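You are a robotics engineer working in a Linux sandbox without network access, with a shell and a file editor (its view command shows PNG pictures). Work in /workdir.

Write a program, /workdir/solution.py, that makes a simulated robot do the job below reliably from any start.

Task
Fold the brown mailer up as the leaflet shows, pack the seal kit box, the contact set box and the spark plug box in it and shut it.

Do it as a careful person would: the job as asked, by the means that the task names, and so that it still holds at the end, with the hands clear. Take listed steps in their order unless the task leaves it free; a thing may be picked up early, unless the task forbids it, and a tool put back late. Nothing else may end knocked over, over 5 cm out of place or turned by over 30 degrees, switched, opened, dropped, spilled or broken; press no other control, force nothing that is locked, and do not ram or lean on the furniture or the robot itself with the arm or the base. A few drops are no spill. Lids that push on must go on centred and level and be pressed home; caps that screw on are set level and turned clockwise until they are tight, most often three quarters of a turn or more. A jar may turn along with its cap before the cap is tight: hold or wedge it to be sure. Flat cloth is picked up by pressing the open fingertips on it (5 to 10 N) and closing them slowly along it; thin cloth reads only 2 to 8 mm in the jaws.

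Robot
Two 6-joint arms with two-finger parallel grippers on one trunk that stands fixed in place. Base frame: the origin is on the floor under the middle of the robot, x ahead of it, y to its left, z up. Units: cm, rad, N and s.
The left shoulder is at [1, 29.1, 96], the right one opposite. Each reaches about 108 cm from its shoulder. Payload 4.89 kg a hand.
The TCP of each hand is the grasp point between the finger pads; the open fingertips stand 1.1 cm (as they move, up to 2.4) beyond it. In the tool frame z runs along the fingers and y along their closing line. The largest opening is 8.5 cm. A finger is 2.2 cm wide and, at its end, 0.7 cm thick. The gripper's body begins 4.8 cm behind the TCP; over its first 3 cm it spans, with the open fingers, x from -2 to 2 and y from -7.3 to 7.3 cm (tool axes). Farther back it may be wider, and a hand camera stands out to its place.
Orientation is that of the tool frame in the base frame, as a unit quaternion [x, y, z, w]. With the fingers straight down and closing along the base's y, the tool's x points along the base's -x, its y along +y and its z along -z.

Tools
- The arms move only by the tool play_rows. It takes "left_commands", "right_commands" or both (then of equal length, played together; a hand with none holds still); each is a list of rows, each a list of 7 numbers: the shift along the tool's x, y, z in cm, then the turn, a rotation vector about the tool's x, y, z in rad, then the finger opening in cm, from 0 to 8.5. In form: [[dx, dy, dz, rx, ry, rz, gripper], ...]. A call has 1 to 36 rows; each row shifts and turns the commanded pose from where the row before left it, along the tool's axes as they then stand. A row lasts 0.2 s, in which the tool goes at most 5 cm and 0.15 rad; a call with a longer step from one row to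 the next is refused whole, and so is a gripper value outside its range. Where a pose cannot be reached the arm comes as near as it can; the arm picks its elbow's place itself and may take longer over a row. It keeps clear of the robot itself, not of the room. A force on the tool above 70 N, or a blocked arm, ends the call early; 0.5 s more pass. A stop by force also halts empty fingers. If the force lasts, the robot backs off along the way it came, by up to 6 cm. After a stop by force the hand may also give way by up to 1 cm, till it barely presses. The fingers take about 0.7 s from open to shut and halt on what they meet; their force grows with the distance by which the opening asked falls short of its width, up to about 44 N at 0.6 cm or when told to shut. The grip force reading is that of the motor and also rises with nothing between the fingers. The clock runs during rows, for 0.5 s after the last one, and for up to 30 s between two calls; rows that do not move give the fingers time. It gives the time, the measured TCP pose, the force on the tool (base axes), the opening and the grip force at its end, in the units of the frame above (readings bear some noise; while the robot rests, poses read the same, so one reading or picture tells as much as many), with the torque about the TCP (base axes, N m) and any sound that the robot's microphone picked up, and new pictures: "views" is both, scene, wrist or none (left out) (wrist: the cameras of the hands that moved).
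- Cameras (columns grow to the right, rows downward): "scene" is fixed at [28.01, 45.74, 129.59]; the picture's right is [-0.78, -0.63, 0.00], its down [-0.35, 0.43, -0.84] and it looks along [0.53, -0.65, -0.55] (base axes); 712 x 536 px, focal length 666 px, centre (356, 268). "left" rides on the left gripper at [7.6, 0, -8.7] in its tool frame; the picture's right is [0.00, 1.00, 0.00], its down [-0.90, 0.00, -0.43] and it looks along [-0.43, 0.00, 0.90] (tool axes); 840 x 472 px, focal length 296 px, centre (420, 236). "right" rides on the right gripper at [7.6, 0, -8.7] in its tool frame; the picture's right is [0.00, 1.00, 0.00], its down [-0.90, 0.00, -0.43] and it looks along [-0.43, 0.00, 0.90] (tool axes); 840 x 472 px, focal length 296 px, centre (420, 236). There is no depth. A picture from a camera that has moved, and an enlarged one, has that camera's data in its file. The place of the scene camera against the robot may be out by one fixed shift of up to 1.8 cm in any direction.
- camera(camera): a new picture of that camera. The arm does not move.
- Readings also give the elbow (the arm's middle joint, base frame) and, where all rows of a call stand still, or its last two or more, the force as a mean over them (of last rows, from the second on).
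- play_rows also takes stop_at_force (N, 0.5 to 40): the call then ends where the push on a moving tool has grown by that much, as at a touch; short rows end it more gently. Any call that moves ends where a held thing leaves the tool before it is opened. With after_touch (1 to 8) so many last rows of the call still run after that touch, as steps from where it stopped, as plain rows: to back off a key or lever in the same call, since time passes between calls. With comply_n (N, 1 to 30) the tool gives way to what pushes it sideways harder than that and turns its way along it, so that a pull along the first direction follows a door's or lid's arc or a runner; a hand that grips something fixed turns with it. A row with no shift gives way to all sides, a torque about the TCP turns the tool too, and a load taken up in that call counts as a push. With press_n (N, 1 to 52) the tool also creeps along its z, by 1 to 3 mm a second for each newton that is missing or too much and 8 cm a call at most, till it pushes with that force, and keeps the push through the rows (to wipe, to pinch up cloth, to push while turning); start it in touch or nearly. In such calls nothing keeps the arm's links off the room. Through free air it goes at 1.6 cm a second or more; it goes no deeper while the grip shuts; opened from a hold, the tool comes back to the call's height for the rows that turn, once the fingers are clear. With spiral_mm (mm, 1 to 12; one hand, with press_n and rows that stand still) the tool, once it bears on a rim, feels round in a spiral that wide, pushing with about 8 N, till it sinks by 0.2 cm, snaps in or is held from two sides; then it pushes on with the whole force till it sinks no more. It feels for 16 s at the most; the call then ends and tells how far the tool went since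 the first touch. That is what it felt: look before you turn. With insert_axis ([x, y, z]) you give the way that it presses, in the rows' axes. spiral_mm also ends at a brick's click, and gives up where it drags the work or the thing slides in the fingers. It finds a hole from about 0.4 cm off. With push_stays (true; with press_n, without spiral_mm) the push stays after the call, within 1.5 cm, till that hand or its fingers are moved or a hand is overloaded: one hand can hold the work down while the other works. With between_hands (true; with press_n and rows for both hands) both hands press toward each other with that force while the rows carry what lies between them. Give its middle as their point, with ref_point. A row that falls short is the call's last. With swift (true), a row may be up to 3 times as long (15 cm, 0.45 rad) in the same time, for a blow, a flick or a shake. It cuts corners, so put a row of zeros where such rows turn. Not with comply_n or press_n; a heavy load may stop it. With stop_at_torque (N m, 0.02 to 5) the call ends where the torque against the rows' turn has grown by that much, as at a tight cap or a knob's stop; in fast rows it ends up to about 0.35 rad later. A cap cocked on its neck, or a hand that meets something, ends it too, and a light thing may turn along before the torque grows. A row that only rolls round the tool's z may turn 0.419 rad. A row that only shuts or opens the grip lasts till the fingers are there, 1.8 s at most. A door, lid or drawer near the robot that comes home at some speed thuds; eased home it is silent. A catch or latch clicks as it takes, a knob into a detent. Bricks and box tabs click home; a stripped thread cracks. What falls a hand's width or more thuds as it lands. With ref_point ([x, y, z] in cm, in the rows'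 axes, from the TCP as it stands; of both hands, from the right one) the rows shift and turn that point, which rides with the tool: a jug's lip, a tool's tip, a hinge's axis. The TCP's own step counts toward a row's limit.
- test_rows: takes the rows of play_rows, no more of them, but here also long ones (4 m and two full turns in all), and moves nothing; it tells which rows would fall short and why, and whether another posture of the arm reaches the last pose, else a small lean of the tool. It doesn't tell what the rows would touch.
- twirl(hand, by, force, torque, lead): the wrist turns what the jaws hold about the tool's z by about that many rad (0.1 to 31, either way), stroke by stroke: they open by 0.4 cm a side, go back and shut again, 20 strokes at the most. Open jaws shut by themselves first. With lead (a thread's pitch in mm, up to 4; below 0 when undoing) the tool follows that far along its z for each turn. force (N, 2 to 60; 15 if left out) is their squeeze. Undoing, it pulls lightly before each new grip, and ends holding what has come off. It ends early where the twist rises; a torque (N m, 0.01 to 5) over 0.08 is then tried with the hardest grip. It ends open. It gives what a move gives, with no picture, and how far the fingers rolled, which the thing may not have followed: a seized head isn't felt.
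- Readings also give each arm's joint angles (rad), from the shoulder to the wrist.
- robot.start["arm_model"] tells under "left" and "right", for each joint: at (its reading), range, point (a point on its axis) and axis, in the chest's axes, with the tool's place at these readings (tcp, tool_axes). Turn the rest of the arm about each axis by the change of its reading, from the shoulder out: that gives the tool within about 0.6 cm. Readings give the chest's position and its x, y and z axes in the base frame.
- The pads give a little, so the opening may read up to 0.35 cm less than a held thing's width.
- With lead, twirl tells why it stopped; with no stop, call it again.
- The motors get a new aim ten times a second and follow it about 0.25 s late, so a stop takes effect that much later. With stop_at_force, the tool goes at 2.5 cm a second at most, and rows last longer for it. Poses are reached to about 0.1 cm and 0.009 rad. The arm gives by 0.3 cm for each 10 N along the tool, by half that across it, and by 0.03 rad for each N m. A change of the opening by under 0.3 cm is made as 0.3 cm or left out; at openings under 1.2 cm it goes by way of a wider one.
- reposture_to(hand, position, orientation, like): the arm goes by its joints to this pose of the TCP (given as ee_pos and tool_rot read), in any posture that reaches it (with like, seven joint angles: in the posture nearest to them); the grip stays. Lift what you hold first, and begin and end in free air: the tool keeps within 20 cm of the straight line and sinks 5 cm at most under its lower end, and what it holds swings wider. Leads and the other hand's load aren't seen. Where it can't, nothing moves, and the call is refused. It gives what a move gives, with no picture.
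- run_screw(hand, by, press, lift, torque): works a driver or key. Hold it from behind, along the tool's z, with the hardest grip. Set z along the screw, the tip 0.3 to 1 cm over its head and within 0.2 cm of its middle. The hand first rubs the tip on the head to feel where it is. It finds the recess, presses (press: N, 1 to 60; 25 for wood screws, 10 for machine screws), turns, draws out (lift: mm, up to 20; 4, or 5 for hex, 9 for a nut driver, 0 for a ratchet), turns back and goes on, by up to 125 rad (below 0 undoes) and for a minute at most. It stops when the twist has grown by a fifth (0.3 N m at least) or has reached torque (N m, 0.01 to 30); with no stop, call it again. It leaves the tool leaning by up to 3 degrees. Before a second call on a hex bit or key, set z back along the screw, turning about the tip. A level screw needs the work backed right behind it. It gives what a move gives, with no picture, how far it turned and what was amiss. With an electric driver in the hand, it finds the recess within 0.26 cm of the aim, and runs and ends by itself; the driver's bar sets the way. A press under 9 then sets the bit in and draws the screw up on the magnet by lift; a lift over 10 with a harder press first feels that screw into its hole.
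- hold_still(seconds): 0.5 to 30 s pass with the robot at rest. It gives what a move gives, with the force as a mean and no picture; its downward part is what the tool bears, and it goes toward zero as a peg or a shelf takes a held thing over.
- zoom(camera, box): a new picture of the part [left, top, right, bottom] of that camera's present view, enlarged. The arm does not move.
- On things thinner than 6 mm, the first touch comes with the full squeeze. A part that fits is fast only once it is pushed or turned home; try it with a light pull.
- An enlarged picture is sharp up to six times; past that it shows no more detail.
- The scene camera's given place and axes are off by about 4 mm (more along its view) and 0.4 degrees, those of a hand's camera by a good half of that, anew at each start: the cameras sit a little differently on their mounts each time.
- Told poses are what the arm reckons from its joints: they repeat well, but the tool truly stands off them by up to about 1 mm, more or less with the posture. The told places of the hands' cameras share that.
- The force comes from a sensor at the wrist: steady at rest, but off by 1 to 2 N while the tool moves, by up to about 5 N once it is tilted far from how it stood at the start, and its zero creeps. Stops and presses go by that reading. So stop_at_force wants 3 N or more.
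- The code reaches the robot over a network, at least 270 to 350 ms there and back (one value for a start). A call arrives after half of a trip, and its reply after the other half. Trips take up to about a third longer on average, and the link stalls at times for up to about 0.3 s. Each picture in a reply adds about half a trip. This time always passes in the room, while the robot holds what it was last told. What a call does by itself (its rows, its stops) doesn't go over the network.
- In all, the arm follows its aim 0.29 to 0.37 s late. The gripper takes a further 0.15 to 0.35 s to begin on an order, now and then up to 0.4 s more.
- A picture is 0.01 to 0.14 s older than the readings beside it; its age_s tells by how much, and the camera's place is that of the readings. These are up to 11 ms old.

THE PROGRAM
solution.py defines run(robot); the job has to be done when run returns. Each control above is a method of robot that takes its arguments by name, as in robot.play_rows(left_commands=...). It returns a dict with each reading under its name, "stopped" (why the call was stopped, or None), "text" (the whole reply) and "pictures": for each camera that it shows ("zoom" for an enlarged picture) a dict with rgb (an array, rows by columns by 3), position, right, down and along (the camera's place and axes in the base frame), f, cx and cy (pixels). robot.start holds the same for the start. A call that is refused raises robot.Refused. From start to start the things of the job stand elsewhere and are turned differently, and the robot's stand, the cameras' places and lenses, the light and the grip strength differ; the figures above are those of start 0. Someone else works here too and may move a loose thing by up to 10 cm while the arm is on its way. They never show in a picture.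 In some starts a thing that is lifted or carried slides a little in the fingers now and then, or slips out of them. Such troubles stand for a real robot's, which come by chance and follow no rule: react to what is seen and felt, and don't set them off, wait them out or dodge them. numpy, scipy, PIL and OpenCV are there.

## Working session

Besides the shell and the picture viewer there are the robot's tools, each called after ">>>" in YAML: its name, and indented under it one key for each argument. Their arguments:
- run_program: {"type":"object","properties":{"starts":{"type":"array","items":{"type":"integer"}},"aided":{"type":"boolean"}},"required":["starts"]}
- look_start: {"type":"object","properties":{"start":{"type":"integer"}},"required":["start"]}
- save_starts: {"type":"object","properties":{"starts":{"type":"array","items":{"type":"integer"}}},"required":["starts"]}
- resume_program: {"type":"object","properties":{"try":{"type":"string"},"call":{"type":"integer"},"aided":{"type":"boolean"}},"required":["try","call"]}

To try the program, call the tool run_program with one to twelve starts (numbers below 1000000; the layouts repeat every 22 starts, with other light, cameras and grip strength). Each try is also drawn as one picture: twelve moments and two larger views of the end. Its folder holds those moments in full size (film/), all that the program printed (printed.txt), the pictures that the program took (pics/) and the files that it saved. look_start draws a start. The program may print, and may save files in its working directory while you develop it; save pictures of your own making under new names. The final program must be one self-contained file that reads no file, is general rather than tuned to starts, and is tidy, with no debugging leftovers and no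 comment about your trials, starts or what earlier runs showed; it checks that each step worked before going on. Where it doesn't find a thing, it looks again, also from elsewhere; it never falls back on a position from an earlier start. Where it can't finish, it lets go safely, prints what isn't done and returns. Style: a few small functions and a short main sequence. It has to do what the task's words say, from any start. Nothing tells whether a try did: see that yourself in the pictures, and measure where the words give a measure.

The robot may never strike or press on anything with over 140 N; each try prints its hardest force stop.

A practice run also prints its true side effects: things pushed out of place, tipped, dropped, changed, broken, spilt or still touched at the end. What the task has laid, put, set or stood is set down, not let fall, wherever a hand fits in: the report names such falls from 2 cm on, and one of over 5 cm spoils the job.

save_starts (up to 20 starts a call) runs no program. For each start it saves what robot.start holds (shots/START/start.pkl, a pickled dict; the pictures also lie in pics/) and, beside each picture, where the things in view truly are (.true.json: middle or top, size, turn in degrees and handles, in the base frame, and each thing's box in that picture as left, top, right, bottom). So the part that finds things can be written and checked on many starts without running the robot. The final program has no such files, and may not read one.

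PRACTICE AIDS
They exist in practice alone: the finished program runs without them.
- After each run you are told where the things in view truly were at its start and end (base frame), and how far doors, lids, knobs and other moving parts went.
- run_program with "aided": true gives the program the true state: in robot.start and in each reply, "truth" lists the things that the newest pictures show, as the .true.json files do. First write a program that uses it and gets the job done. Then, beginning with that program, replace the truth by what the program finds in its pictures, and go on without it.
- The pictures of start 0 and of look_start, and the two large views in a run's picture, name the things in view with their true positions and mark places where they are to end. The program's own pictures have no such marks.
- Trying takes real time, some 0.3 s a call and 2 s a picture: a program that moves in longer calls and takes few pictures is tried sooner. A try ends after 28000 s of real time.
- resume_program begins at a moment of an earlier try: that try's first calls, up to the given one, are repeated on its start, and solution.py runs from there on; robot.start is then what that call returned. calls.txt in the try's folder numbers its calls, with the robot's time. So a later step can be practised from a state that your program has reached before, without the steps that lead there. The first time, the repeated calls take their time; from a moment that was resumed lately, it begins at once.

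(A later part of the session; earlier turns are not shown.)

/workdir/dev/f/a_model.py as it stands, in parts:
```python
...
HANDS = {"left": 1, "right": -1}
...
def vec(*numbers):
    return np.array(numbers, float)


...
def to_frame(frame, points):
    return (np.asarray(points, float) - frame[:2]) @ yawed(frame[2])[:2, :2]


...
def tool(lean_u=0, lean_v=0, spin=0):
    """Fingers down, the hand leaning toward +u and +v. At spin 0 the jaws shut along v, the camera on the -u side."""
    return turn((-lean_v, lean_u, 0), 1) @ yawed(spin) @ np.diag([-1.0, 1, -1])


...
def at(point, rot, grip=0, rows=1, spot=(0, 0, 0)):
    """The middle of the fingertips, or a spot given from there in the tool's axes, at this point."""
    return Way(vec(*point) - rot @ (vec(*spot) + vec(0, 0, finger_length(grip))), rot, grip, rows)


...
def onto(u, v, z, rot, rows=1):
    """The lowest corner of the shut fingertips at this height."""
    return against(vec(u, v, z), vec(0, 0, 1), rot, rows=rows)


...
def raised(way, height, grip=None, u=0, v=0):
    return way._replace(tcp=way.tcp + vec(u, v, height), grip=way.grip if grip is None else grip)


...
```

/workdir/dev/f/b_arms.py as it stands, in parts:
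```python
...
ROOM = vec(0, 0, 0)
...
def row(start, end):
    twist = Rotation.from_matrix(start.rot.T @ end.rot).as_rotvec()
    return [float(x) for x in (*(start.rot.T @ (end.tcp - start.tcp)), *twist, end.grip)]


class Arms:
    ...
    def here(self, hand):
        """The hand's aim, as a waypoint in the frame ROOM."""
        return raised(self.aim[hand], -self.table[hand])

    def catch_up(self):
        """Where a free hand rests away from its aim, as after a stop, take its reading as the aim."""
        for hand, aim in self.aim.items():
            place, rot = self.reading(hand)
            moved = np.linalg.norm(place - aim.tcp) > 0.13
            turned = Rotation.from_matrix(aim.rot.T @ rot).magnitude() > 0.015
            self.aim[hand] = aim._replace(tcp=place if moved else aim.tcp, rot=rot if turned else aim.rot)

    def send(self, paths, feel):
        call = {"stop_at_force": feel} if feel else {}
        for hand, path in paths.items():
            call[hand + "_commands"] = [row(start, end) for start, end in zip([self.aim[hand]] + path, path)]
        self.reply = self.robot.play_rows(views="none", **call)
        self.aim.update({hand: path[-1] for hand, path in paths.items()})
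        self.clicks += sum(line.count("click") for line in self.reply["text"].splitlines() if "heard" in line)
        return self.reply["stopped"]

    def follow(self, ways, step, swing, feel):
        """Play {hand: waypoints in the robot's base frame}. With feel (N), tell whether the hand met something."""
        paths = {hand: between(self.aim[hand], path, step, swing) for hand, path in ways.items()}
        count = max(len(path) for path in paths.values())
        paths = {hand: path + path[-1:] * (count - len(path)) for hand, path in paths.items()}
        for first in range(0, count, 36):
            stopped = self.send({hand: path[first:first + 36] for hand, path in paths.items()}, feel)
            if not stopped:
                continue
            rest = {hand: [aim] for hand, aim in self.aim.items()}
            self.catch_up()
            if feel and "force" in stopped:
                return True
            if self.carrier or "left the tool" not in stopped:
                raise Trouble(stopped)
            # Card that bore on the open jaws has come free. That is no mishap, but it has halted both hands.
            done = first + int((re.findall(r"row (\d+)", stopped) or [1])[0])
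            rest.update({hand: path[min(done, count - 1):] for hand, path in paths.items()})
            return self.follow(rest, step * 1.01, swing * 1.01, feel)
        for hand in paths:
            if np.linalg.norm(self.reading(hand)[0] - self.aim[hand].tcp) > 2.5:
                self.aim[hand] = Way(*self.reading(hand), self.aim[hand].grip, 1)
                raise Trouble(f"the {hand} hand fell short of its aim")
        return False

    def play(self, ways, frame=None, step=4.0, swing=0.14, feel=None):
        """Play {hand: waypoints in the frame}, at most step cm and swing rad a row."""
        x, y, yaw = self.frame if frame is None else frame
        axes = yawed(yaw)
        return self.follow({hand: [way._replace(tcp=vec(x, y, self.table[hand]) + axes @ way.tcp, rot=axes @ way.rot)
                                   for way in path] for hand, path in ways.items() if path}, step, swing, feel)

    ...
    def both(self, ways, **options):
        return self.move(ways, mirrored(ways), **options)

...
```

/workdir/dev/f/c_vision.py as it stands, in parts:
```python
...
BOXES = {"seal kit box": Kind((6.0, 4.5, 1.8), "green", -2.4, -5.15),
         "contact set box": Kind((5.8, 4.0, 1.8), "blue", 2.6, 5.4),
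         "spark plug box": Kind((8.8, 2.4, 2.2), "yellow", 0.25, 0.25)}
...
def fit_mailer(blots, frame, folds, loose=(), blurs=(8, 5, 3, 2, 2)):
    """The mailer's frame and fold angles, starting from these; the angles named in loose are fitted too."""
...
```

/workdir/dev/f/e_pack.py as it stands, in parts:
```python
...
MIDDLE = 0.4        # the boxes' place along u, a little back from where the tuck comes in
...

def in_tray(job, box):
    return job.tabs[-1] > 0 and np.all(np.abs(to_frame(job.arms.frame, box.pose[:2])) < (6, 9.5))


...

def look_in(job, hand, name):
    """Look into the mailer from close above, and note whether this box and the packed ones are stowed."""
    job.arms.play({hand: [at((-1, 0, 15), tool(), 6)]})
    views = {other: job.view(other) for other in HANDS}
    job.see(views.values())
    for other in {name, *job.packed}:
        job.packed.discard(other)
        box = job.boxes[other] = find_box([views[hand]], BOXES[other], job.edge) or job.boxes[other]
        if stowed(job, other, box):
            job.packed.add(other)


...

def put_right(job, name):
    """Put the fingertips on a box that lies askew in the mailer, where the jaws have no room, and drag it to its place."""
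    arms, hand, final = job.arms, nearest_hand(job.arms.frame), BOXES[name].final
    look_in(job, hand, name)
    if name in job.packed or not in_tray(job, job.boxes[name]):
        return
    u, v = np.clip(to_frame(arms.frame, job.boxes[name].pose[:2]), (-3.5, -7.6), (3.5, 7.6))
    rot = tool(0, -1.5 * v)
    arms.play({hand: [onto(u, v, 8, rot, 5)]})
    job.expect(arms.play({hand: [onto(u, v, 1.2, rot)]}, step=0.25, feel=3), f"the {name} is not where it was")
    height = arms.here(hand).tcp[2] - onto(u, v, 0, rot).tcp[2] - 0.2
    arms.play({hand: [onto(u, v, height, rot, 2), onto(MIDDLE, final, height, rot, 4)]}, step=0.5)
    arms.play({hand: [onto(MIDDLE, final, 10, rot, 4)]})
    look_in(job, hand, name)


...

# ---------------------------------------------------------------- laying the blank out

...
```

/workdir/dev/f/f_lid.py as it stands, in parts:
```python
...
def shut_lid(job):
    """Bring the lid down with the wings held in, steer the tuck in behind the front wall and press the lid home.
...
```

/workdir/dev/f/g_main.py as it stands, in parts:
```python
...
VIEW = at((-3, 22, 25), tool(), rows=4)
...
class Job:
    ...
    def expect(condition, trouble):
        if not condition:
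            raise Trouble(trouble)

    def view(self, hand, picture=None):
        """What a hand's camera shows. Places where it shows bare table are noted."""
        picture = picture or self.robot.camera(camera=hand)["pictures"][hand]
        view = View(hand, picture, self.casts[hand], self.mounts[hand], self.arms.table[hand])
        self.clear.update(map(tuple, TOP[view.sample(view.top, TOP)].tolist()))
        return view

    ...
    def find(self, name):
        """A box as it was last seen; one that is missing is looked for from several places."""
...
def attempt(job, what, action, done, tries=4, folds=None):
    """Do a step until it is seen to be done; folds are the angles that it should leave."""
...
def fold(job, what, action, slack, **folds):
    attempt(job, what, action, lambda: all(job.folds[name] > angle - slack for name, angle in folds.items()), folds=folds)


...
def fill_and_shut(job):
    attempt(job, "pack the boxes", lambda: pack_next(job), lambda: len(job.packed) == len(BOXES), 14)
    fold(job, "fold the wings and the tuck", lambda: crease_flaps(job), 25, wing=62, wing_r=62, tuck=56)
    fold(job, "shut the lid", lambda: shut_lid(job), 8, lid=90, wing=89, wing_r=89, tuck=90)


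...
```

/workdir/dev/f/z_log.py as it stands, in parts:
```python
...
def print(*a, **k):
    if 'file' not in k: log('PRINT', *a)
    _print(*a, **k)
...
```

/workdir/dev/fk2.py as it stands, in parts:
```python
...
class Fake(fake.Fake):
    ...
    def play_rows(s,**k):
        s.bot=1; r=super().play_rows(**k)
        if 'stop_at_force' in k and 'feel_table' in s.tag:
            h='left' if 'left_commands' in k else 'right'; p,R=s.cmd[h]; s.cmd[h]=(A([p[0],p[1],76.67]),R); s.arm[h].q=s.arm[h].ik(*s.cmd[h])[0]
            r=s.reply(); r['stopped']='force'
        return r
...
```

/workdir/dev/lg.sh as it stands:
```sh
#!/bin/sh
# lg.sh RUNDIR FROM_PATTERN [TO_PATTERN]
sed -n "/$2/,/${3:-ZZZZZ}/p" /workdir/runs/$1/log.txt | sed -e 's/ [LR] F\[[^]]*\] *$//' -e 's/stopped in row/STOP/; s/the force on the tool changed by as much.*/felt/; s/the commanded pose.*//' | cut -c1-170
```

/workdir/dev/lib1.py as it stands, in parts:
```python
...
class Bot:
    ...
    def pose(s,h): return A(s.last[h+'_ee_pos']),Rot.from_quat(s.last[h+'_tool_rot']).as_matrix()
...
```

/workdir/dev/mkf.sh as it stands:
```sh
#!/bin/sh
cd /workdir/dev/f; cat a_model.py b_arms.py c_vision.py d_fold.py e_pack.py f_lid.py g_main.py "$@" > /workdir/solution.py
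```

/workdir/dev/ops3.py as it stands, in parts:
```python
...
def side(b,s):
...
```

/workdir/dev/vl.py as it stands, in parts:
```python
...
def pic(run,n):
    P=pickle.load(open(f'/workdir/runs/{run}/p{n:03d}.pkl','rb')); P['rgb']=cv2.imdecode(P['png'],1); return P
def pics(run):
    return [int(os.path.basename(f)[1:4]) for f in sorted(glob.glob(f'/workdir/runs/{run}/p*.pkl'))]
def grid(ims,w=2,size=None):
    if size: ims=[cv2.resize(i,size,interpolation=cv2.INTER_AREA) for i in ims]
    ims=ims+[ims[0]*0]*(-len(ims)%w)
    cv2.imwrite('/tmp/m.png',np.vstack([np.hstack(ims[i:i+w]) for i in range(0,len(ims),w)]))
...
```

```bash
cd /workdir/dev; ./mkf.sh; ./lg.sh 044_start227 crease_flaps | tail -50; ls /workdir/runs/044_start227 | head -20
```

```text
267 crease_flaps:13 t621 L [13.0,6.0,24.9] F[-2,-1,0] R [10.1,-15.6,17.9] F[1,-4,1] g7.03/0 
270 crease_flaps:15 t624 L F[-2,-1,0] R [8.7,-7.6,14.0] F[1,-4,1] g7.03/0 
271 crease_flaps:16 t627 L F[-2,-1,0] R [8.5,-6.9,13.7] F[0,-3,3] g0.33/28 
272 crease_flaps:18 t628 L [13.1,-0.0,18.6] F[-2,-1,0] R F[0,-3,3] g0.33/27 
273 crease_flaps:19 t632 L [5.3,-0.0,16.6] F[-1,-1,3] R F[-1,-2,5] g0.33/27 
274 crease_flaps:20 t638 L [7.6,10.5,11.1] F[-3,-2,-2] g4.00/0 R F[0,-3,3] g0.33/27 
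275 crease_flaps:22 t640 L [7.6,10.3,11.0] F[-3,-2,-2] g0.33/27 R F[0,-3,3] g0.33/26 
276 crease_flaps:23 t641 L F[-3,-2,-2] g0.33/26 R [8.5,-6.9,13.7] F[1,-3,2] g2.00/0 
277 crease_flaps:24 t644 L F[-3,-2,-2] g0.33/26 R [7.7,-10.3,11.2] F[1,-4,2] g2.00/0 
278 crease_flaps:25 t646 L F[-3,-2,-2] g0.33/27 R [7.7,-10.3,11.3] F[0,-4,3] g0.30/27 
279 crease_flaps:29 t654 L [6.0,9.0,11.7] F[-5,-2,3] g0.33/27 R [6.2,-8.6,11.9] F[2,-3,2] g0.33/27 
280 crease_flaps:29 t659 L [6.2,9.5,11.7] F[-3,0,2] g0.33/26 R [6.4,-9.5,11.9] F[1,-1,4] g0.30/27 
281 crease_flaps:30 t661 L [6.2,9.4,11.6] F[-4,-2,-1] g2.48/0 R [6.3,-9.5,11.8] F[2,-1,1] g2.48/0 
282 crease_flaps:31 t664 L [-1.0,18.0,18.0] F[-4,-2,0] g3.00/0 R [-0.9,-18.0,18.1] F[1,-1,0] g3.00/0 
283 _park2:0 t667 L [-2.7,22.0,25.0] F[-1,-1,0] R [-3.3,-22.0,25.1] F[0,0,0] 
    SEE True [62.27,4.02,0.8] amiss 0.0028 front=88 back=92 lid=-21 tuck=56 frontE=91 backE=90 wing=62 outer=90 top=88 inner=90 frontER=89 backER=89 wingR=62 outerR=89 to
    err [-0.03,0.02,-0.2] top_r:94(true)
    BOX spark plug box [62.99,7.34,173.85]  true [61.9,9.3,79.0,177.0]
286 shut_lid:19 t675 L [7.9,17.1,13.7] F[-1,-2,-2] g3.00/0 R [8.0,-17.2,13.9] F[0,-3,2] g3.00/0 
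289 shut_lid:20 t678 L [7.6,11.6,13.1] F[-1,-2,-3] g3.00/0 R [7.7,-11.7,13.2] F[0,-3,2] g3.00/0 
290 shut_lid:21 t680 L [7.5,8.2,13.1] F[-1,0,-3] g3.00/1 R [7.7,-8.3,13.2] F[0,-6,1] g3.00/0 
291 shut_lid:22 t684 L [0.4,8.6,8.2] F[-2,-4,1] g3.03/2 R [0.7,-8.7,8.2] F[1,-3,2] g3.00/0 
292 shut_lid:24 t690 L [-2.3,0.0,14.5] F[-3,-1,0] g3.59/0 R F[2,-3,3] g3.00/1 
293 shut_lid:26 t692 L [-4.3,0.0,11.8] F[-3,-1,2] g3.59/0 R F[2,-3,1] g3.00/0 
294 shut_lid:27 t697 L F[-3,0,2] g3.59/0 R [6.9,-0.1,3.8] F[0,-2,0] 
295 shut_lid:28 t701 L [-3.1,-0.0,8.7] F[-2,0,12] g3.92/7
296 shut_lid:30 t703 L [-4.5,0.0,8.0] F[-2,0,0] g3.51/0 R F[0,-2,1] STOP 4 (left hand): the held thing left the tool; 
297 shut_lid:30 t707 L [-5.2,-0.1,6.0] F[0,0,6] g4.03/2 R [6.7,-0.0,3.7] F[0,-2,0] 
298 shut_lid:31 t711 L [-6.0,20.0,16.1] F[-2,0,1] R [9.9,-18.0,14.0] F[0,0,0] 
299 _park2:0 t714 L [-2.7,22.1,25.1] F[-2,0,0] R [-3.4,-22.0,25.0] F[0,1,-1] 
    SEE True [62.19,3.98,0.73] amiss 0.0008 front=89 back=92 lid=77 tuck=100 frontE=91 backE=90 wing=89 outer=90 top=89 inner=90 frontER=89 backER=89 wingR=89 outerR=90 t
    err [-0.01,-0.02,-0.27] top_r:94(true)
302 shut_lid:19 t721 L [-2.2,17.1,6.9] F[-4,-3,-2] g3.00/0 R [-2.2,-17.1,7.0] F[2,-3,2] g3.00/0 
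305 shut_lid:20 t724 L [-1.5,11.7,6.8] F[-4,-3,-2] g3.00/0 R [-1.5,-11.6,6.7] F[3,-4,1] g3.00/0 
306 shut_lid:21 t727 L [-1.5,9.5,6.9] F[-4,33,2] g3.29/10 R [-1.4,-9.5,6.9] F[2,-39,5] g3.29/9 
307 shut_lid:22 t730 L [0.5,9.5,8.2] F[-4,21,-3] g3.26/8 R [0.7,-9.5,8.1] F[2,-27,0] g3.18/7 
308 shut_lid:24 t735 L [-2.2,0.0,14.7] F[-2,0,0] g3.59/0 R F[1,-3,1] g3.00/0 
309 shut_lid:26 t737 L [-4.2,0.0,11.9] F[-3,0,0] g3.59/0 R F[1,-3,1] g3.00/0 
310 shut_lid:27 t742 L F[-3,-1,0] g3.59/0 R [6.9,-0.0,3.8] F[2,-3,1] 
311 shut_lid:28 t746 L [-3.2,-0.0,8.4] F[-4,0,4] g3.77/0
312 shut_lid:30 t750 L [-4.2,-0.0,7.5] F[14,2,33] g4.00/12
313 shut_lid:31 t754 L [-6.0,20.1,16.1] F[-2,0,0] R [10.1,-18.0,14.1] F[0,0,0] 
314 _park2:0 t756 L [-2.7,22.1,25.1] F[-2,-1,0] R [-3.2,-22.0,25.0] F[0,0,0] 
    SEE True [62.31,5.28,-1.3] amiss 0.0045 front=90 back=92 lid=90 tuck=90 frontE=91 backE=90 wing=89 outer=88 top=88 inner=90 frontER=89 backER=89 wingR=89 outerR=88 to
    err [0.01,0.08,-0.3] 
PRINT The mailer is folded, packed and shut.
calls.txt
film
film.png
log.txt
p002.pkl
p003.pkl
p005.pkl
p006.pkl
p015.pkl
p016.pkl
p018.pkl
p025.pkl
p026.pkl
p028.pkl
p039.pkl
p040.pkl
p042.pkl
p043.pkl
p048.pkl
p049.pkl
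```

```bash
cd /workdir/dev; for d in /workdir/runs/039_* /workdir/runs/040_*; do echo $d; grep -E "shut_lid:(2[89]|3[0-9])" $d/log.txt | tail -2 | cut -c1-150; grep SEE $d/log.txt | tail -1; done
```

```text
/workdir/runs/039_start0
288 shut_lid:30 t675 L [-5.2,0.1,5.9] F[0,0,3] g3.60/1 R F[0,0,2] 
289 shut_lid:31 t680 L [-6.1,20.1,16.1] F[0,0,0] R [10.1,-18.2,14.0] F[1,1,0] 
    SEE True [66.49,-3.65,0.91] amiss 0.0008 front=90 back=93 lid=90 tuck=90 frontE=90 backE=92 wing=89 outer=90 top=94 inner=90 frontER=91 backER=88 wingR=89 outerR=90 topR=89 innerR=90 (1s)
/workdir/runs/039_start10
276 shut_lid:30 t656 L [-5.2,0.0,6.0] F[0,0,4] g3.60/1 R [6.7,0.0,3.7] F[0,-1,0] 
277 shut_lid:31 t660 L [-6.0,20.0,16.0] F[0,0,0] R [10.0,-18.0,14.2] F[0,0,0] 
    SEE True [65.93,-3.89,1.58] amiss 0.0008 front=88 back=93 lid=90 tuck=90 frontE=91 backE=91 wing=89 outer=90 top=89 inner=90 frontER=89 backER=89 wingR=89 outerR=89 topR=89 innerR=90 (1s)
/workdir/runs/039_start11
274 shut_lid:30 t662 L [-5.4,0.1,5.9] F[1,0,4] g3.60/1 R F[0,-2,-1] 
275 shut_lid:31 t666 L [-6.0,20.1,16.0] F[1,-1,1] R [10.0,-18.2,13.9] F[0,1,0] 
    SEE True [65.87,-2.26,-0.04] amiss 0.0005 front=89 back=92 lid=90 tuck=90 frontE=89 backE=90 wing=89 outer=90 top=90 inner=90 frontER=89 backER=88 wingR=89 outerR=89 topR=93 innerR=90 (1s)
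/workdir/runs/039_start12
265 shut_lid:30 t634 L [-5.2,0.2,5.9] F[2,-1,4] g3.64/1 R F[2,-1,-2] 
266 shut_lid:31 t638 L [-6.0,20.1,16.0] F[0,0,1] R [10.2,-18.0,14.0] F[1,0,-1] 
    SEE True [66.5,-3.51,1.14] amiss 0.0005 front=89 back=92 lid=90 tuck=90 frontE=90 backE=91 wing=89 outer=90 top=89 inner=90 frontER=90 backER=88 wingR=89 outerR=90 topR=93 innerR=90 (1s)
/workdir/runs/039_start15
248 shut_lid:30 t598 L [-5.4,0.1,5.9] F[1,1,2] g3.60/1 R F[0,-1,0] 
249 shut_lid:31 t602 L [-6.1,20.1,16.1] F[1,0,0] R [10.2,-18.0,14.0] F[1,0,0] 
    SEE True [62.41,2.45,1.6] amiss 0.0012 front=89 back=93 lid=90 tuck=90 frontE=90 backE=91 wing=89 outer=90 top=86 inner=90 frontER=90 backER=89 wingR=89 outerR=90 topR=89 innerR=90 (1s)
/workdir/runs/039_start6
290 shut_lid:30 t691 L [-5.2,0.1,6.1] F[0,1,4] g3.60/0 R F[1,1,-1] 
291 shut_lid:31 t695 L [-6.0,20.1,16.2] F[0,0,1] R [10.1,-18.1,14.0] F[0,0,0] 
    SEE True [65.37,1.3,-2.7] amiss 0.0006 front=89 back=92 lid=90 tuck=90 frontE=90 backE=91 wing=89 outer=90 top=86 inner=90 frontER=90 backER=90 wingR=89 outerR=90 topR=92 innerR=90 (1s)
/workdir/runs/039_start8
275 shut_lid:30 t639 L [-5.1,0.1,5.9] F[1,-1,4] g3.60/1 R F[-1,0,3] 
276 shut_lid:31 t644 L [-5.9,20.1,16.1] F[0,-1,0] R [10.1,-18.1,13.9] F[-1,0,1] 
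    SEE True [63.23,3.67,-3.4] amiss 0.0009 front=91 back=92 lid=90 tuck=90 frontE=90 backE=91 wing=89 outer=90 top=84 inner=90 frontER=90 backER=90 wingR=89 outerR=90 topR=90 innerR=90 (1s)
/workdir/runs/039_start9
261 shut_lid:30 t628 L [-5.2,-0.0,6.1] F[1,1,4] g3.59/1 R F[1,-1,1] 
262 shut_lid:31 t632 L [-6.0,20.0,16.2] F[0,0,1] R [10.1,-18.0,14.0] F[1,-1,0] 
    SEE True [66.6,3.72,1.94] amiss 0.0006 front=88 back=92 lid=90 tuck=90 frontE=90 backE=91 wing=89 outer=90 top=88 inner=90 frontER=90 backER=88 wingR=89 outerR=89 topR=94 innerR=90 (1s)
/workdir/runs/040_start111
252 shut_lid:30 t626 L [-5.3,0.1,5.8] F[0,0,6] g3.59/0 R F[4,-1,2] 
253 shut_lid:31 t630 L [-5.9,20.1,16.1] F[0,-1,0] R [10.1,-18.1,14.1] F[1,0,0] 
    SEE True [66.78,4.38,0.95] amiss 0.0004 front=94 back=92 lid=90 tuck=90 frontE=91 backE=93 wing=89 outer=90 top=92 inner=90 frontER=90 backER=88 wingR=89 outerR=90 topR=91 innerR=90 (1s)
/workdir/runs/040_start113
276 shut_lid:30 t645 L [-5.1,0.1,5.8] F[0,0,10] g3.64/1 R F[-1,0,1] 
277 shut_lid:31 t649 L [-6.0,20.1,16.0] F[0,0,1] R [10.2,-18.2,14.1] F[-1,0,0] 
    SEE True [63.76,4.03,2.36] amiss 0.0007 front=89 back=92 lid=90 tuck=90 frontE=90 backE=91 wing=89 outer=89 top=88 inner=90 frontER=90 backER=88 wingR=89 outerR=90 topR=94 innerR=90 (1s)
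/workdir/runs/040_start115
260 shut_lid:30 t630 L [-5.2,0.2,5.8] F[0,1,8] g3.63/1 R F[-1,0,1] 
261 shut_lid:31 t635 L [-5.9,20.1,16.0] F[-1,0,1] R [9.5,-18.3,14.2] F[0,1,1] 
    SEE True [72.08,4.44,1.03] amiss 0.0011 front=88 back=93 lid=90 tuck=90 frontE=90 backE=95 wing=89 outer=90 top=90 inner=90 frontER=89 backER=89 wingR=89 outerR=90 topR=92 innerR=90 (1s)
/workdir/runs/040_start123
300 shut_lid:30 t702 L [-5.1,-0.0,5.8] F[-1,0,6] g3.59/1 R [6.6,0.0,3.6] F[2,0,2] 
301 shut_lid:31 t706 L [-6.0,20.0,16.0] F[-1,0,0] R [10.0,-17.9,14.1] F[1,0,1] 
    SEE True [62.85,3.49,0.59] amiss 0.0008 front=90 back=92 lid=90 tuck=90 frontE=90 backE=90 wing=89 outer=89 top=87 inner=90 frontER=89 backER=89 wingR=89 outerR=89 topR=90 innerR=90 (1s)
/workdir/runs/040_start124
271 shut_lid:30 t670 L [-5.3,0.1,5.8] F[-1,0,6] g3.60/1 R F[2,-1,2] 
272 shut_lid:31 t675 L [-6.0,20.1,16.0] F[-1,-1,-1] R [10.0,-18.0,14.1] F[1,0,0] 
    SEE True [65.84,4.03,2.76] amiss 0.0006 front=95 back=93 lid=90 tuck=90 frontE=90 backE=95 wing=89 outer=90 top=94 inner=90 frontER=91 backER=88 wingR=89 outerR=90 topR=88 innerR=90 (1s)
/workdir/runs/040_start126
260 shut_lid:30 t642 L [-5.3,0.1,5.9] F[0,1,5] g3.60/0 R F[-2,2,0] 
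261 shut_lid:31 t646 L [-6.0,20.1,16.0] F[-1,0,0] R [10.1,-18.1,14.1] F[0,1,0] 
    SEE True [62.82,4.02,2.3] amiss 0.0007 front=88 back=92 lid=90 tuck=90 frontE=90 backE=92 wing=89 outer=90 top=94 inner=90 frontER=90 backER=89 wingR=89 outerR=89 topR=90 innerR=90 (1s)
/workdir/runs/040_start127
291 shut_lid:30 t704 L [-5.0,-0.1,6.0] F[1,0,4] g3.60/1 R F[0,1,0] 
292 shut_lid:31 t708 L [-5.9,20.0,16.2] F[0,0,0] R [10.1,-18.0,14.0] F[0,1,0] 
    SEE True [60.91,4.26,-7.31] amiss 0.0004 front=96 back=92 lid=90 tuck=90 frontE=90 backE=92 wing=89 outer=90 top=89 inner=90 frontER=90 backER=90 wingR=89 outerR=89 topR=92 innerR=90 (1s)
/workdir/runs/040_start128
276 shut_lid:30 t671 L [-5.1,0.0,5.9] F[1,1,7] g3.61/0 R [6.6,0.0,3.7] F[1,0,0] 
277 shut_lid:31 t675 L [-6.0,20.0,16.1] F[0,0,0] R [10.0,-18.0,14.1] F[-1,0,-1] 
    SEE True [62.81,3.93,-0.83] amiss 0.0007 front=90 back=92 lid=90 tuck=90 frontE=90 backE=92 wing=89 outer=90 top=92 inner=90 frontER=90 backER=90 wingR=89 outerR=89 topR=95 innerR=90 (1s)
/workdir/runs/040_start129
262 shut_lid:30 t630 L [-5.2,-0.0,5.9] F[0,1,7] g3.59/0 R [6.6,-0.0,3.7] F[-1,2,-1] 
263 shut_lid:31 t634 L [-6.0,20.0,16.1] F[0,0,1] R [10.0,-18.0,14.2] F[0,0,-1] 
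    SEE True [62.61,-3.51,-0.27] amiss 0.0005 front=95 back=92 lid=90 tuck=90 frontE=90 backE=89 wing=89 outer=90 top=92 inner=90 frontER=90 backER=88 wingR=89 outerR=90 topR=93 innerR=90 (1s)
/workdir/runs/040_start130
282 shut_lid:30 t692 L [-5.2,0.1,5.8] F[0,0,8] g3.60/0 R F[1,-1,1] 
283 shut_lid:31 t696 L [-6.1,20.1,16.0] F[1,-1,0] R [10.1,-18.1,14.1] F[1,0,0] 
    SEE True [62.11,3.8,2.28] amiss 0.0011 front=89 back=93 lid=90 tuck=90 frontE=90 backE=91 wing=89 outer=90 top=91 inner=90 frontER=90 backER=89 wingR=89 outerR=90 topR=91 innerR=90 (1s)
/workdir/runs/040_start131
262 shut_lid:30 t631 L [-5.2,-0.0,5.8] F[0,1,6] g3.51/1 R [6.6,-0.0,3.7] F[1,2,-1] 
263 shut_lid:31 t636 L [-6.0,20.0,16.1] F[0,0,0] R [10.0,-18.0,14.1] F[1,1,0] 
    SEE True [62.22,4.24,-0.68] amiss 0.0007 front=96 back=93 lid=90 tuck=90 frontE=91 backE=92 wing=89 outer=90 top=89 inner=90 frontER=90 backER=89 wingR=89 outerR=90 topR=92 innerR=90 (1s)
```

```bash
cd /workdir/dev; cat ov.py | head -40; cat vl.py | head -60; ls /workdir/runs/044_start227/p3*
```

```text
"""ov.py RUN:N ... -> /tmp/m.png picture | classes, with the job's state after that look (or truth with T=1)"""
import sys; sys.path.insert(0,'/workdir/dev')
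from vl import *
exec(open('/workdir/dev/f/a_model.py').read()); exec(open('/workdir/dev/f/c_vision.py').read())
def view(P): J=P['job']; h=P['hand']; return View(h,P,J['casts'][h],J['mounts'][h],P['table'][h])
if __name__=='__main__':
    ims=[]
    for a in sys.argv[1:]:
        run,n=a.split(':'); n=int(n); P=pic(run,n); V=view(P); B=card_blot(V,P['job']['edge'])
        N=pic(run,[k for k in pics(run) if k>n+1][0]); fr,folds=N['frame'],dict(N['folds'])
        if 'T' in os.environ: folds.update(truth(run,n if P['hand']=='left' else n-1)[1])
        x,y=B.corner; h,w=B.known.shape; sub=P['rgb'][y:y+h,x:x+w,::-1]; k=min(1.6,400/h,520/w); c=np.zeros((400,520,3),np.uint8); o=cv2.resize(sub,None,fx=k,fy=k); c[:o.shape[0],:o.shape[1]]=o[:400,:520]
        ims+=[c,overlay(P,mailer_solids(fr,folds),B,1.6,(400,520))]; print(a,P['job']['edge'],np.round(P['job']['casts'][P['hand']],2),B.corner)
    grid(ims,2)
"""offline vision helpers"""
import pickle,glob,json,cv2,numpy as np,os,sys
def shot(n):
    S=pickle.load(open(f'/workdir/shots/{n}/start.pkl','rb')); T={}
    for f in glob.glob(f'/workdir/shots/{n}/pics/*.true.json'):
        J=json.load(open(f)); J=J if isinstance(J,list) else J.get('things',J)
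        for t in J: T[t['name'].replace('brown mailer ','')]=t
    return S,T
def pic(run,n):
    P=pickle.load(open(f'/workdir/runs/{run}/p{n:03d}.pkl','rb')); P['rgb']=cv2.imdecode(P['png'],1); return P
def pics(run):
    return [int(os.path.basename(f)[1:4]) for f in sorted(glob.glob(f'/workdir/runs/{run}/p*.pkl'))]
def grid(ims,w=2,size=None):
    if size: ims=[cv2.resize(i,size,interpolation=cv2.INTER_AREA) for i in ims]
    ims=ims+[ims[0]*0]*(-len(ims)%w)
    cv2.imwrite('/tmp/m.png',np.vstack([np.hstack(ims[i:i+w]) for i in range(0,len(ims),w)]))
EDGE={'20':46,'13':52,'5':62,'16':42}
def edge_of(run): return EDGE[run.split('start')[1]]
TN={'front wall':'front','back wall':'back','lid':'lid','tuck flap':'tuck'}
for _a,_b in (('left',''),('right','_r')):
    for _k,_v in {'front ear':'front_ear','back ear':'back_ear','lid wing':'wing','outer wall':'outer','wall top':'top','inner wall':'inner'}.items(): TN[_a+' '+_k]=_v+_b
def truth(run,n):
    """merged truth of the look whose first picture is n"""
    T={}
    for k in (n,n+1): T.update(pic(run,k)['truth'])
    f=f'/workdir/runs/{run}/t{n+2:03d}.pkl'
    if os.path.exists(f): T.update(pickle.load(open(f,'rb')))
    m=T.get('brown mailer'); fr=None
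    if m:
        fr=np.array([*m['centre'][:2],(m['yaw']+90+180)%360-180])
        for k in ('outer wall','inner wall','wall top'):
            if 'left '+k in T and 'right '+k in T:
                d=np.array(T['left '+k]['centre'])-T['right '+k]['centre']; fr[2]=np.degrees(np.arctan2(-d[0],d[1]))
    return fr,{TN[k]:t['now'] for k,t in T.items() if 'now' in t},T
def overlay(P,solids,B,k=1.5,size=(640,800)):
    im=P['rgb'][...,::-1].copy(); D=B.drawn(solids); x,y=B.corner; h,w=D.shape
    sub=im[y:y+h,x:x+w]; sub[B.known==0]//=3; sub[(D>0)&(B.covered==0)]=(255,0,255); sub[(D==0)&(B.covered>0)]=(0,255,0)
    k=min(k,size[0]/h,size[1]/w); o=cv2.resize(sub,None,fx=k,fy=k,interpolation=cv2.INTER_NEAREST if k>=1 else cv2.INTER_AREA); c=np.zeros((*size,3),np.uint8); c[:o.shape[0],:o.shape[1]]=o[:size[0],:size[1]]
    return cv2.putText(c,str(P.get('n','')),(5,25),0,.8,(0,255,255),2)
/workdir/runs/044_start227/p300.pkl
/workdir/runs/044_start227/p301.pkl
/workdir/runs/044_start227/p303.pkl
/workdir/runs/044_start227/p304.pkl
/workdir/runs/044_start227/p315.pkl
/workdir/runs/044_start227/p316.pkl
```

```bash
cd /workdir/dev; cat > /tmp/l1.py <<'E'
import sys; sys.path.insert(0,'/workdir/dev')
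from vl import *
ims=[]
for run,ns in (('044_start227',(300,301,315,316)),('040_start113',None)):
    ns=ns or pics(run)[-2:]
    for n in ns:
        P=pic(run,n); im=P['rgb'][...,::-1]
        ims.append(im)
        print(run,n,{k:t.get('now') for k,t in P['truth'].items() if 'now' in t and ('lid' in k or 'tuck' in k)})
grid(ims,2,(700,393))
E
python3 /tmp/l1.py
```

```text
044_start227 300 {'right lid wing': 88.6, 'left lid wing': 88.6}
044_start227 301 {'right lid wing': 88.6, 'left lid wing': 88.6}
044_start227 315 {'left lid wing': 88.6, 'right lid wing': 88.6}
044_start227 316 {'left lid wing': 88.6, 'right lid wing': 88.6}
040_start113 279 {'left lid wing': 88.9, 'right lid wing': 88.9}
040_start113 280 {'left lid wing': 88.9, 'right lid wing': 88.9}
```

View /tmp/m.png

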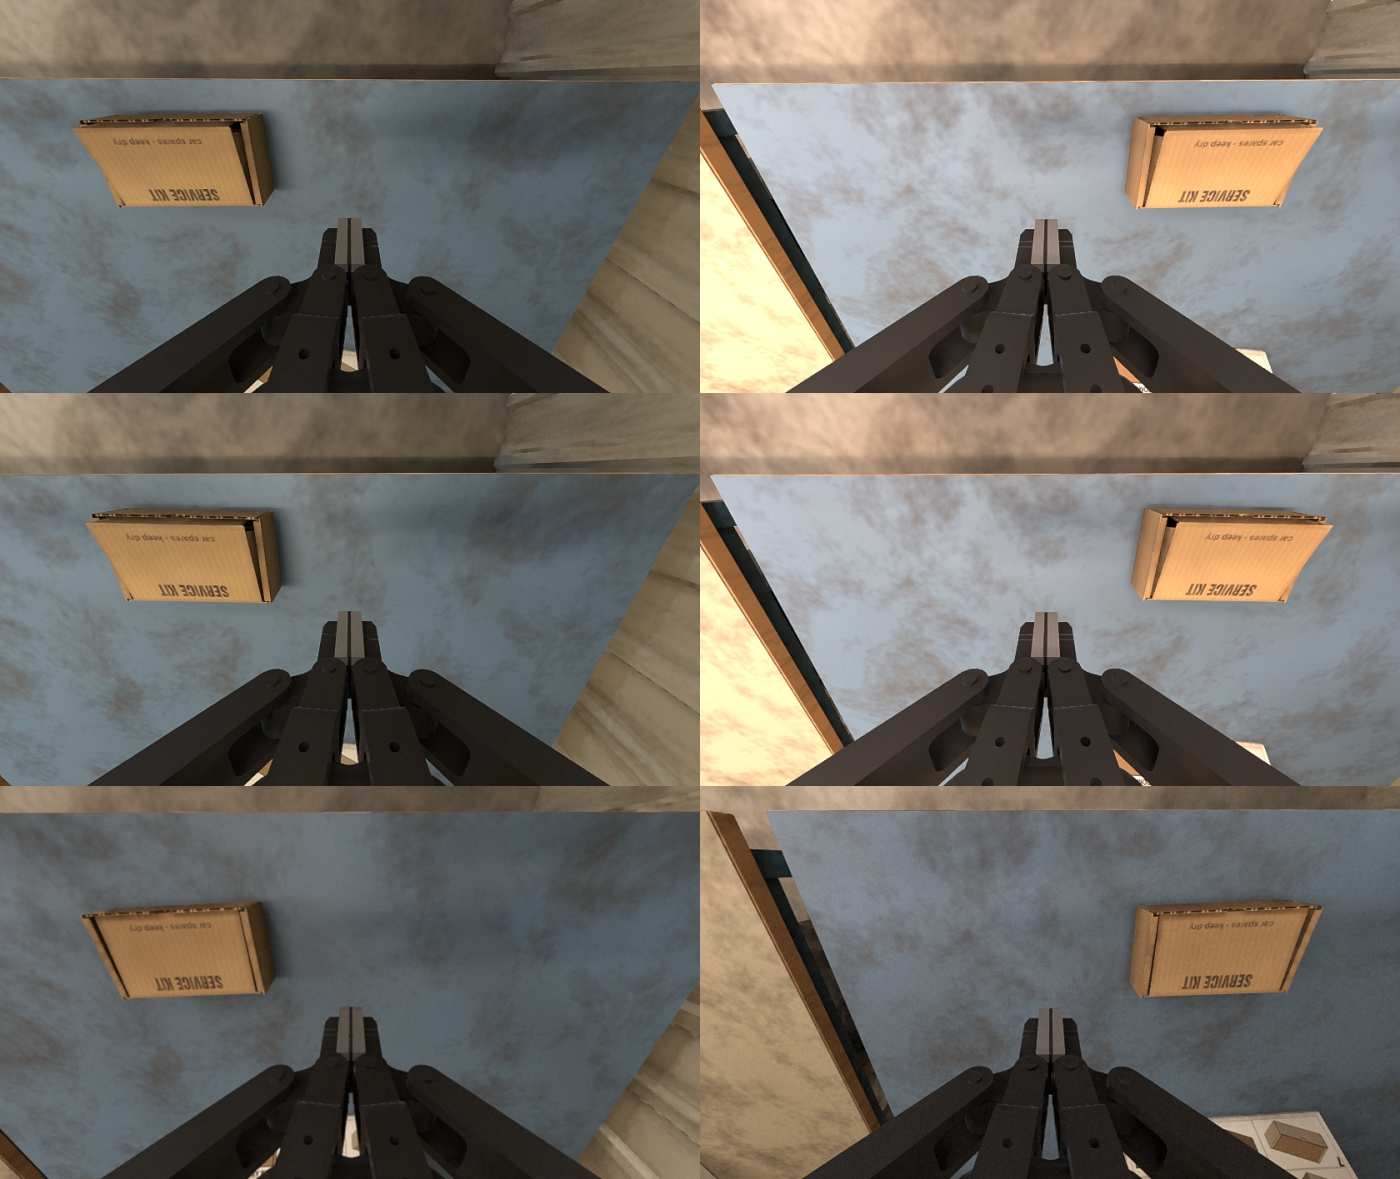

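```bash
cd /workdir/dev; cp -r f f_bak044; python3 - <<'E'
import re
def sub(fn, a, b):
    s = open(fn).read(); assert s.count(a) == 1, (fn, a, s.count(a)); open(fn, 'w').write(s.replace(a, b))

B = 'f/b_arms.py'
sub(B, '''    def send(self, paths, feel):
        call = {"stop_at_force": feel} if feel else {}
''', '''    def send(self, paths, senses):
        call = dict(senses)
''')
sub(B, '''    def follow(self, ways, step, swing, feel):
        """Play {hand: waypoints in the robot's base frame}. With feel (N), tell whether the hand met something."""
''', '''    def follow(self, ways, step, swing, senses):
        """Play {hand: waypoints in the robot's base frame}. With stop_at_force, tell whether the hand met something."""
''')
sub(B, '''for hand, path in paths.items()}, feel)
''', '''for hand, path in paths.items()}, senses)
''')
sub(B, '''if feel and "force" in stopped:''', '''if "stop_at_force" in senses and "force" in stopped:''')
sub(B, '''swing * 1.01, feel)''', '''swing * 1.01, senses)''')
sub(B, '''swing=0.14, feel=None):
        """Play {hand: waypoints in the frame}, at most step cm and swing rad a row."""''',
 '''swing=0.14, **senses):
        """Play {hand: waypoints in the frame}, at most step cm and swing rad a row; senses go on to play_rows."""''')
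sub(B, '''if path}, step, swing, feel)''', '''if path}, step, swing, senses)''')
for fn in ('f/b_arms.py', 'f/e_pack.py'):
    s = open(fn).read(); open(fn, 'w').write(re.sub(r'feel=(\d)', r'stop_at_force=\1', s))

P = 'f/e_pack.py'
sub(P, '''def in_tray(job, box):
    return job.tabs[-1] > 0 and np.all(np.abs(to_frame(job.arms.frame, box.pose[:2])) < (6, 9.5))
''', '''def in_tray(job, box, or_beside=0):
    return job.tabs[-1] > 0 and np.all(np.abs(to_frame(job.arms.frame, box.pose[:2])) < (6, 9.5 + or_beside))
''')
sub(P, '''def look_in(job, hand, name):''', '''def look_in(job, hand, name, v=0):''')
sub(P, '''[at((-1, 0, 15), tool(), 6)]''', '''[at((-1, v, 15), tool(), 6)]''')
s = open(P).read()
a, b = s.index('def put_right'), s.index('# ---------------------------------------------------------------- laying')
s = s[:a] + '''def drag(job, hand, start, goal, lean):
    """Feel for a box's top with the fingertips and, bearing on it lightly, draw it along."""
    arms, rot = job.arms, tool(0, lean)
    arms.play({hand: [onto(*start, 9, rot, 5)]})
    job.expect(arms.play({hand: [onto(*start, 1.2, rot)]}, step=0.25, stop_at_force=3), "the box is not where it was")
    height = arms.here(hand).tcp[2] - onto(*start, 0, rot).tcp[2]
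    arms.play({hand: [onto(*start, height, rot, 2), onto(*goal, height, rot)]}, step=max(0.2, np.hypot(*(goal - start)) / 33), press_n=5)
    arms.catch_up()
    arms.play({hand: [raised(arms.here(hand), 8)._replace(rows=4)]}, ROOM)


def put_right(job, name):
    """Where the jaws have no room for a box, drag it: to its place in the mailer, or away from the mailer's side."""
    v = to_frame(job.arms.frame, job.boxes[name].pose[:2])[1]
    hand = "left" if v > 0 else "right"
    look_in(job, hand, name, v * 0.8)
    box = job.boxes[name]
    u, v = to_frame(job.arms.frame, box.pose[:2])
    if not in_tray(job, box):
        drag(job, hand, vec(u, v), vec(u, v + np.copysign(6, v)), np.copysign(18, v))
    elif name not in job.packed:
        drag(job, hand, np.clip((u, v), (-3.5, -7.4), (3.5, 7.4)), vec(MIDDLE, BOXES[name].final), -v)
        look_in(job, hand, name)


def pack_next(job):
    name = next(name for name in BOXES if name not in job.packed)
    (put_right if in_tray(job, job.find(name), or_beside=5) else put_in)(job, name)


''' + s[b:]
open(P, 'w').write(s)

L = 'f/f_lid.py'
s = open(L).read().rstrip('\n') + '''


def lid_is_down(job):
    """Look across the lid from both sides, from so low that it stands out over the walls if it is ajar."""
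    if job.folds["lid"] > 60:
        job.arms.both([at((-1, 21, 9), tool(0, 35))])
        blots = job.blots([job.view(hand) for hand in HANDS])
        job.arms.both([VIEW])
        job.folds = fit_mailer(blots, job.arms.frame, {**job.folds, "lid": 78}, ["lid"], (8, 5, 3, 2, 2, 2))[1]
    return job.folds["lid"] > 85


'''
open(L, 'w').write(s)
sub('f/g_main.py', '''    fold(job, "shut the lid", lambda: shut_lid(job), 8, lid=90, wing=89, wing_r=89, tuck=90)
''', '''    attempt(job, "shut the lid", lambda: shut_lid(job), lambda: lid_is_down(job),
            folds={"lid": 90, "wing": 89, "wing_r": 89, "tuck": 90})
''')
E
grep -n "feel" f/[a-g]*.py; cat mkres.py f/z_res.py; head -c 1500 f/z_state.py; cat fk2.py
```

```text
f/a_model.py:17:TABLE = 74.0        # height of the table top, as a first guess: the hands feel for it
f/e_pack.py:278:def feel_table(job):
f/g_main.py:144:    attempt(job, "feel the table", lambda: feel_table(job), lambda: job.felt)
"""mkres.py RUN CALL -> f/z_state.py : the job's state at the first picture after this call"""
import sys,glob,pickle,numpy as np
run,call=sys.argv[1],int(sys.argv[2])
fs=sorted(glob.glob(f'/workdir/runs/{run}/p[0-9]*.pkl'))
P=pickle.load(open([f for f in fs if int(f[-7:-4])>call][0],'rb'))
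S=dict(frame=P['frame'],folds=P['folds'],table=P['table'],job=P.get('job',{}))
open('/workdir/dev/f/z_state.py','w').write('''

STATE = pickle.loads(%r)
def resumed(robot):
    job = Job.__new__(Job); job.robot, job.arms = robot, Arms(robot); robot.job = job
    vars(job).update(casts={h: (-.33, 0) for h in HANDS}, mounts={h: np.zeros(6) for h in HANDS}, backdrops={}, edge=56.8, clear=set(map(tuple, TOP.tolist())), boxes={}, packed=set(), felt=True, tabs={1: 0, -1: 0})
    vars(job).update(STATE['job']); job.boxes = {n: Box(*b) for n, b in job.boxes.items()}
    job.folds, job.arms.frame, job.arms.table = STATE['folds'], STATE['frame'], STATE['table']
    return job
SHOTS = []
def snap(job, tag='', names=None, spot=(0, 0, 3), half=60):
    r = job.robot; r.fresh = set()
    if not hasattr(snap, 'cam'): snap.cam = r.r.camera(camera='scene')['pictures']['scene']
    C = snap.cam; d = vec(*to_room(job.arms.frame, spot[:2]), 74 + spot[2]) - C['position']
    x, y = (C[c] + C['f'] * (d @ C[k]) / (d @ C['along']) for c, k in (('cx', 'right'), ('cy', 'down')))
    P = r.zoom(camera='scene', box=[int(v) for v in (x - half, y - half, x + half, y + half)])['pictures']['zoom']; f, folds = r.state()
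    log('  ', tag, f, ' '.join('%%s=%%.0f' %% (k, a) for k, a in folds.items() if k in [TN.get(n) for n in r.fresh] and (not names or k in names)))
    SHOTS.append(cv2.putText(cv2.resize(P['rgb'][..., ::-1].copy(), (320, 320)), str(tag), (5, 25), 0, .8, (0, 255, 255), 2))
    S = SHOTS + [SHOTS[0] * 0] * (-len(SHOTS) %% 5)
    cv2.imwrite('snaps.png', np.vstack([np.hstack(S[i:i + 5]) for i in range(0, len(S), 5)]))
def snapping(job, first=0, **k):
    play, count = job.arms.play, [0]
    def spy(*a, **kw):
        out = play(*a, **kw); count[0] += 1
        if count[0] > first: snap(job, count[0], **k)
        return out
    job.arms.play = spy
''' % pickle.dumps(S))
print(P['where'],P['n'],S['frame'],S['table'])


def _run(robot):
    job = resumed(robot); arms = job.arms; side = -1; hand = 'right'
    def jaws(v, z, grip, lean_u=0, lean_v=0, rows=2):
        return at((-0.5, v, z), tool(lean_u, lean_v), grip, rows, (0, grip / 2, 0))
    ims = []
    def shot(tag):
        r = robot.r.camera(camera='right'); ims.append(cv2.putText(r['pictures']['right']['rgb'][100:, 220:620, ::-1].copy(), tag, (5, 25), 0, .8, (0, 255, 255), 2))
        log([(t['name'][13:], t.get('now')) for t in r['truth'] if 'right' in t['name'] and 'wall' in t['name']]); cv2.imwrite('snaps.png', np.hstack(ims))
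    arms.move([jaws(11.3, 3.8, 5.4, -38, rows=4)], side=side); shot('open')
    arms.move([jaws(11.3, 3.3, 3.6, -38, rows=4)], side=side); shot('shut')
    arms.move([jaws(10.85, 3.3, 2.7, -38), jaws(10.4, 3.3, 1.8, -38)], side=side); shot('1.8')
    arms.move([jaws(9.5, 3.3, 0, -38)], side=side)
    if arms.width(hand) > 1.02: arms.move([jaws(9.5, 4, 0, -38, rows=4)], side=side)
    shot('pinch')


STATE = pickle.loads(b'\x80\x04\x95R\x05\x00\x00\x00\x00\x00\x00}\x94(\x8c\x05frame\x94\x8c\x16numpy._core.multiarray\x94\x8c\x0c_reconstruct\x94\x93\x94\x8c\x05numpy\x94\x8c\x07ndarray\x94\x93\x94K\x00\x85\x94C\x01b\x94\x87\x94R\x94(K\x01K\x03\x85\x94h\x05\x8c\x05dtype\x94\x93\x94\x8c\x02f8\x94\x89\x88\x87\x94R\x94(K\x03\x8c\x01<\x94NNNJ\xff\xff\xff\xffJ\xff\xff\xff\xffK\x00t\x94b\x89C\x18\xfa\x7ff[u\xdeN@\x86\xf24B\\\xa6\x11@\x80\xaa\xf9l2\x17\xf6\xbf\x94t\x94b\x8c\x05folds\x94}\x94(\x8c\x04base\x94G\x00\x00\x00\x00\x00\x00\x00\x00\x8c\x05front\x94h\x02\x8c\x06scalar\x94\x93\x94h\x0e\x8c\x02f8\x94\x89\x88\x87\x94R\x94(K\x03h\x12NNNJ\xff\xff\xff\xffJ\xff\xff\xff\xffK\x00t\x94bC\x08*.V\xf6\xe9ZV@\x94\x86\x94R\x94\x8c\x04back\x94h\x1bh\x1eC\x08\x8f+\x18%\xbfKV@\x94\x86\x94R\x94\x8c\x03lid\x94h\x1bh\x1eC\x08\xe2\x1dc\x1f8A2\xc0\x94\x86\x94R\x94\x8c\x04tuck\x94G\x00\x00\x00\x00\x00\x00\x00\x00\x8c\tfront_ear\x94h\x1bh\x1eC\x08\xd4bU-\x1e\x8aV@\x94\x86\x94R\x94\x8c\x08back_ear\x94h\x1bh\x1eC\x08L\x93TJ\x82\xfbV@\x94\x86\x94R\x94\x8c\x04wing\x94G\x00\x00\x00\x00\x00\x00\x00\x00\x8c\x05outer\x94h\x1bh\x1eC\x08\xde\xb7g\xa3\x07\\V@\x94\x86\x94R\x94\x8c\x03top\x94h\x1bh\x1eC\x08`\xeb\x9as\xac\xbcV@\x94\x86\x94R\x94\x8c\x05inner\x94h\x1bh\x1eC\x08\x00\x00\x00\x00\x00\x80V@\x94\x86\x94R\x94\x8c\x0bfront_ear_r\x94h\x1bh\x1eC\x08\x90-#0\xf1}V@\x94\x86\x94R\x94\x8c\nback_ear_r\x94h\x1bh\x1eC\x08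)P\x11\x88\xda-V@\x94\x86\x94R\x94\x8c\x06wing_r\x94G\x00\x00\x00\x00\x00\x00\x00\x00\x8c\x07"""offline kinematic check of the f/ program: python3 fk2.py START [v]   env X,Y"""
import sys,os,numpy as np
sys.path.insert(0,'/workdir/dev')
import fake
from fake import A,Rot
from hand import parts
from scipy.spatial import cKDTree
class Fake(fake.Fake):
    low=[]; job=None; far=0
    def reply(s):
        r=super().reply(); r['stopped']=None
        for h in s.arm: r[h+'_gripper_force']=20 if 1.5<s.g[h]<5.9 and s.tag[:4] in('pick','set_','carr','put_') else 0; r[h+"_gripper_width"]=max(s.g[h],.3) if "crease" in s.tag else max(s.g[h],.9) if "roll" in s.tag else s.g[h]+.2*(s.tag[:4] in('pick','set_','carr','put_'))
        return r
    def clear(s,i,near):
        W={}; f=s.job.arms.frame; Y=ns['yawed'](f[2])
        for h,a in s.arm.items():
            p,R=a.fk(a.q)[:2]; p=p+[0,0,max(0,74-(parts(s.g[h])['tip']@R.T+p)[:,2].min())]; W[h]=np.concatenate(list(parts(s.g[h]).values()))@R.T+p
            X=(W[h]-[f[0],f[1],74])@Y
            if s.tag.split(':')[0] not in('pick','set_down','put_aside','pack','slide_blank','feel_table'):
                s.low.append(X[X[:,2]<2.8][::5,:2])
            B=a.balls(a.q,s.g[h]); s.far=max(s.far,(B[:,0]+B[:,3]-np.maximum(B[:,2]-74,0)*.2).max())
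            P=parts(s.g[h])
            for nm in('cam','link','body'):
                d=(P[nm]@R.T+p)[:,2].min()-74
                if d<near.get(h[0]+nm+'-table',(9,))[0]: near[h[0]+nm+'-table']=(d-.5,i)
        d=cKDTree(W['left'][::2]).query(W['right'][::2],distance_upper_bound=4)[0].min()
        if d-1.5<near.get('hands',(9,))[0]: near['hands']=(d-1.5,i)
    def play_rows(s,**k):
        s.bot=1; r=super().play_rows(**k)
        if 'stop_at_force' in k and 'feel_table' in s.tag:
            h='left' if 'left_commands' in k else 'right'; p,R=s.cmd[h]; s.cmd[h]=(A([p[0],p[1],76.67]),R); s.arm[h].q=s.arm[h].ik(*s.cmd[h])[0]
            r=s.reply(); r['stopped']='force'
        return r
os.makedirs('/tmp/fk',exist_ok=True); os.chdir('/tmp/fk')
ns={}; exec(open('/workdir/solution.py').read(),ns)
def attempt(job,what,action,done,tries=4,folds=None):
    if what.startswith(('move','lay','feel','set','pack')):
        for i in range(tries):
            if done(): break
            if f.verbose or what[:4]=='move' or i: print('  -',what)
            action(); job.look()
        else: print('NOT DONE',what)
    elif 'ONLY' not in os.environ or what.startswith('pack'):
        action(); job.look()
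        if 'front wall' in what: job.folds.update(lid=-15)
        if 'roll the left' in what: job.folds.update(outer=90)
        if 'roll the right' in what: job.tabs[-1]=2
ns['attempt']=attempt
ns['fold']=lambda job,what,action,slack,**folds:(attempt(job,what,action,None),job.folds.update(folds))
if 'X' in os.environ: ns['work_place']=lambda job:A([float(os.environ['X']),float(os.environ.get('Y',0)),0])
for n in sys.argv[1].split(','):
    f=Fake(int(n),'v' in sys.argv); print('== start',n); ns['run'](f)
    print('t %.0f calls %d far %.0f'%(f.t,f.n,f.far),f.job.arms.frame.round(1),[b.pose.round().tolist() for b in f.job.boxes.values()] if 'v' in sys.argv else '')
if 'LOW' in os.environ:
    P=np.concatenate(f.low)
    for u in range(-20,30,3):
        m=(P[:,0]>=u)&(P[:,0]<u+3)
        if m.any(): print('u',u,'v %.0f..%.0f'%(P[m,1].min(),P[m,1].max()))
```

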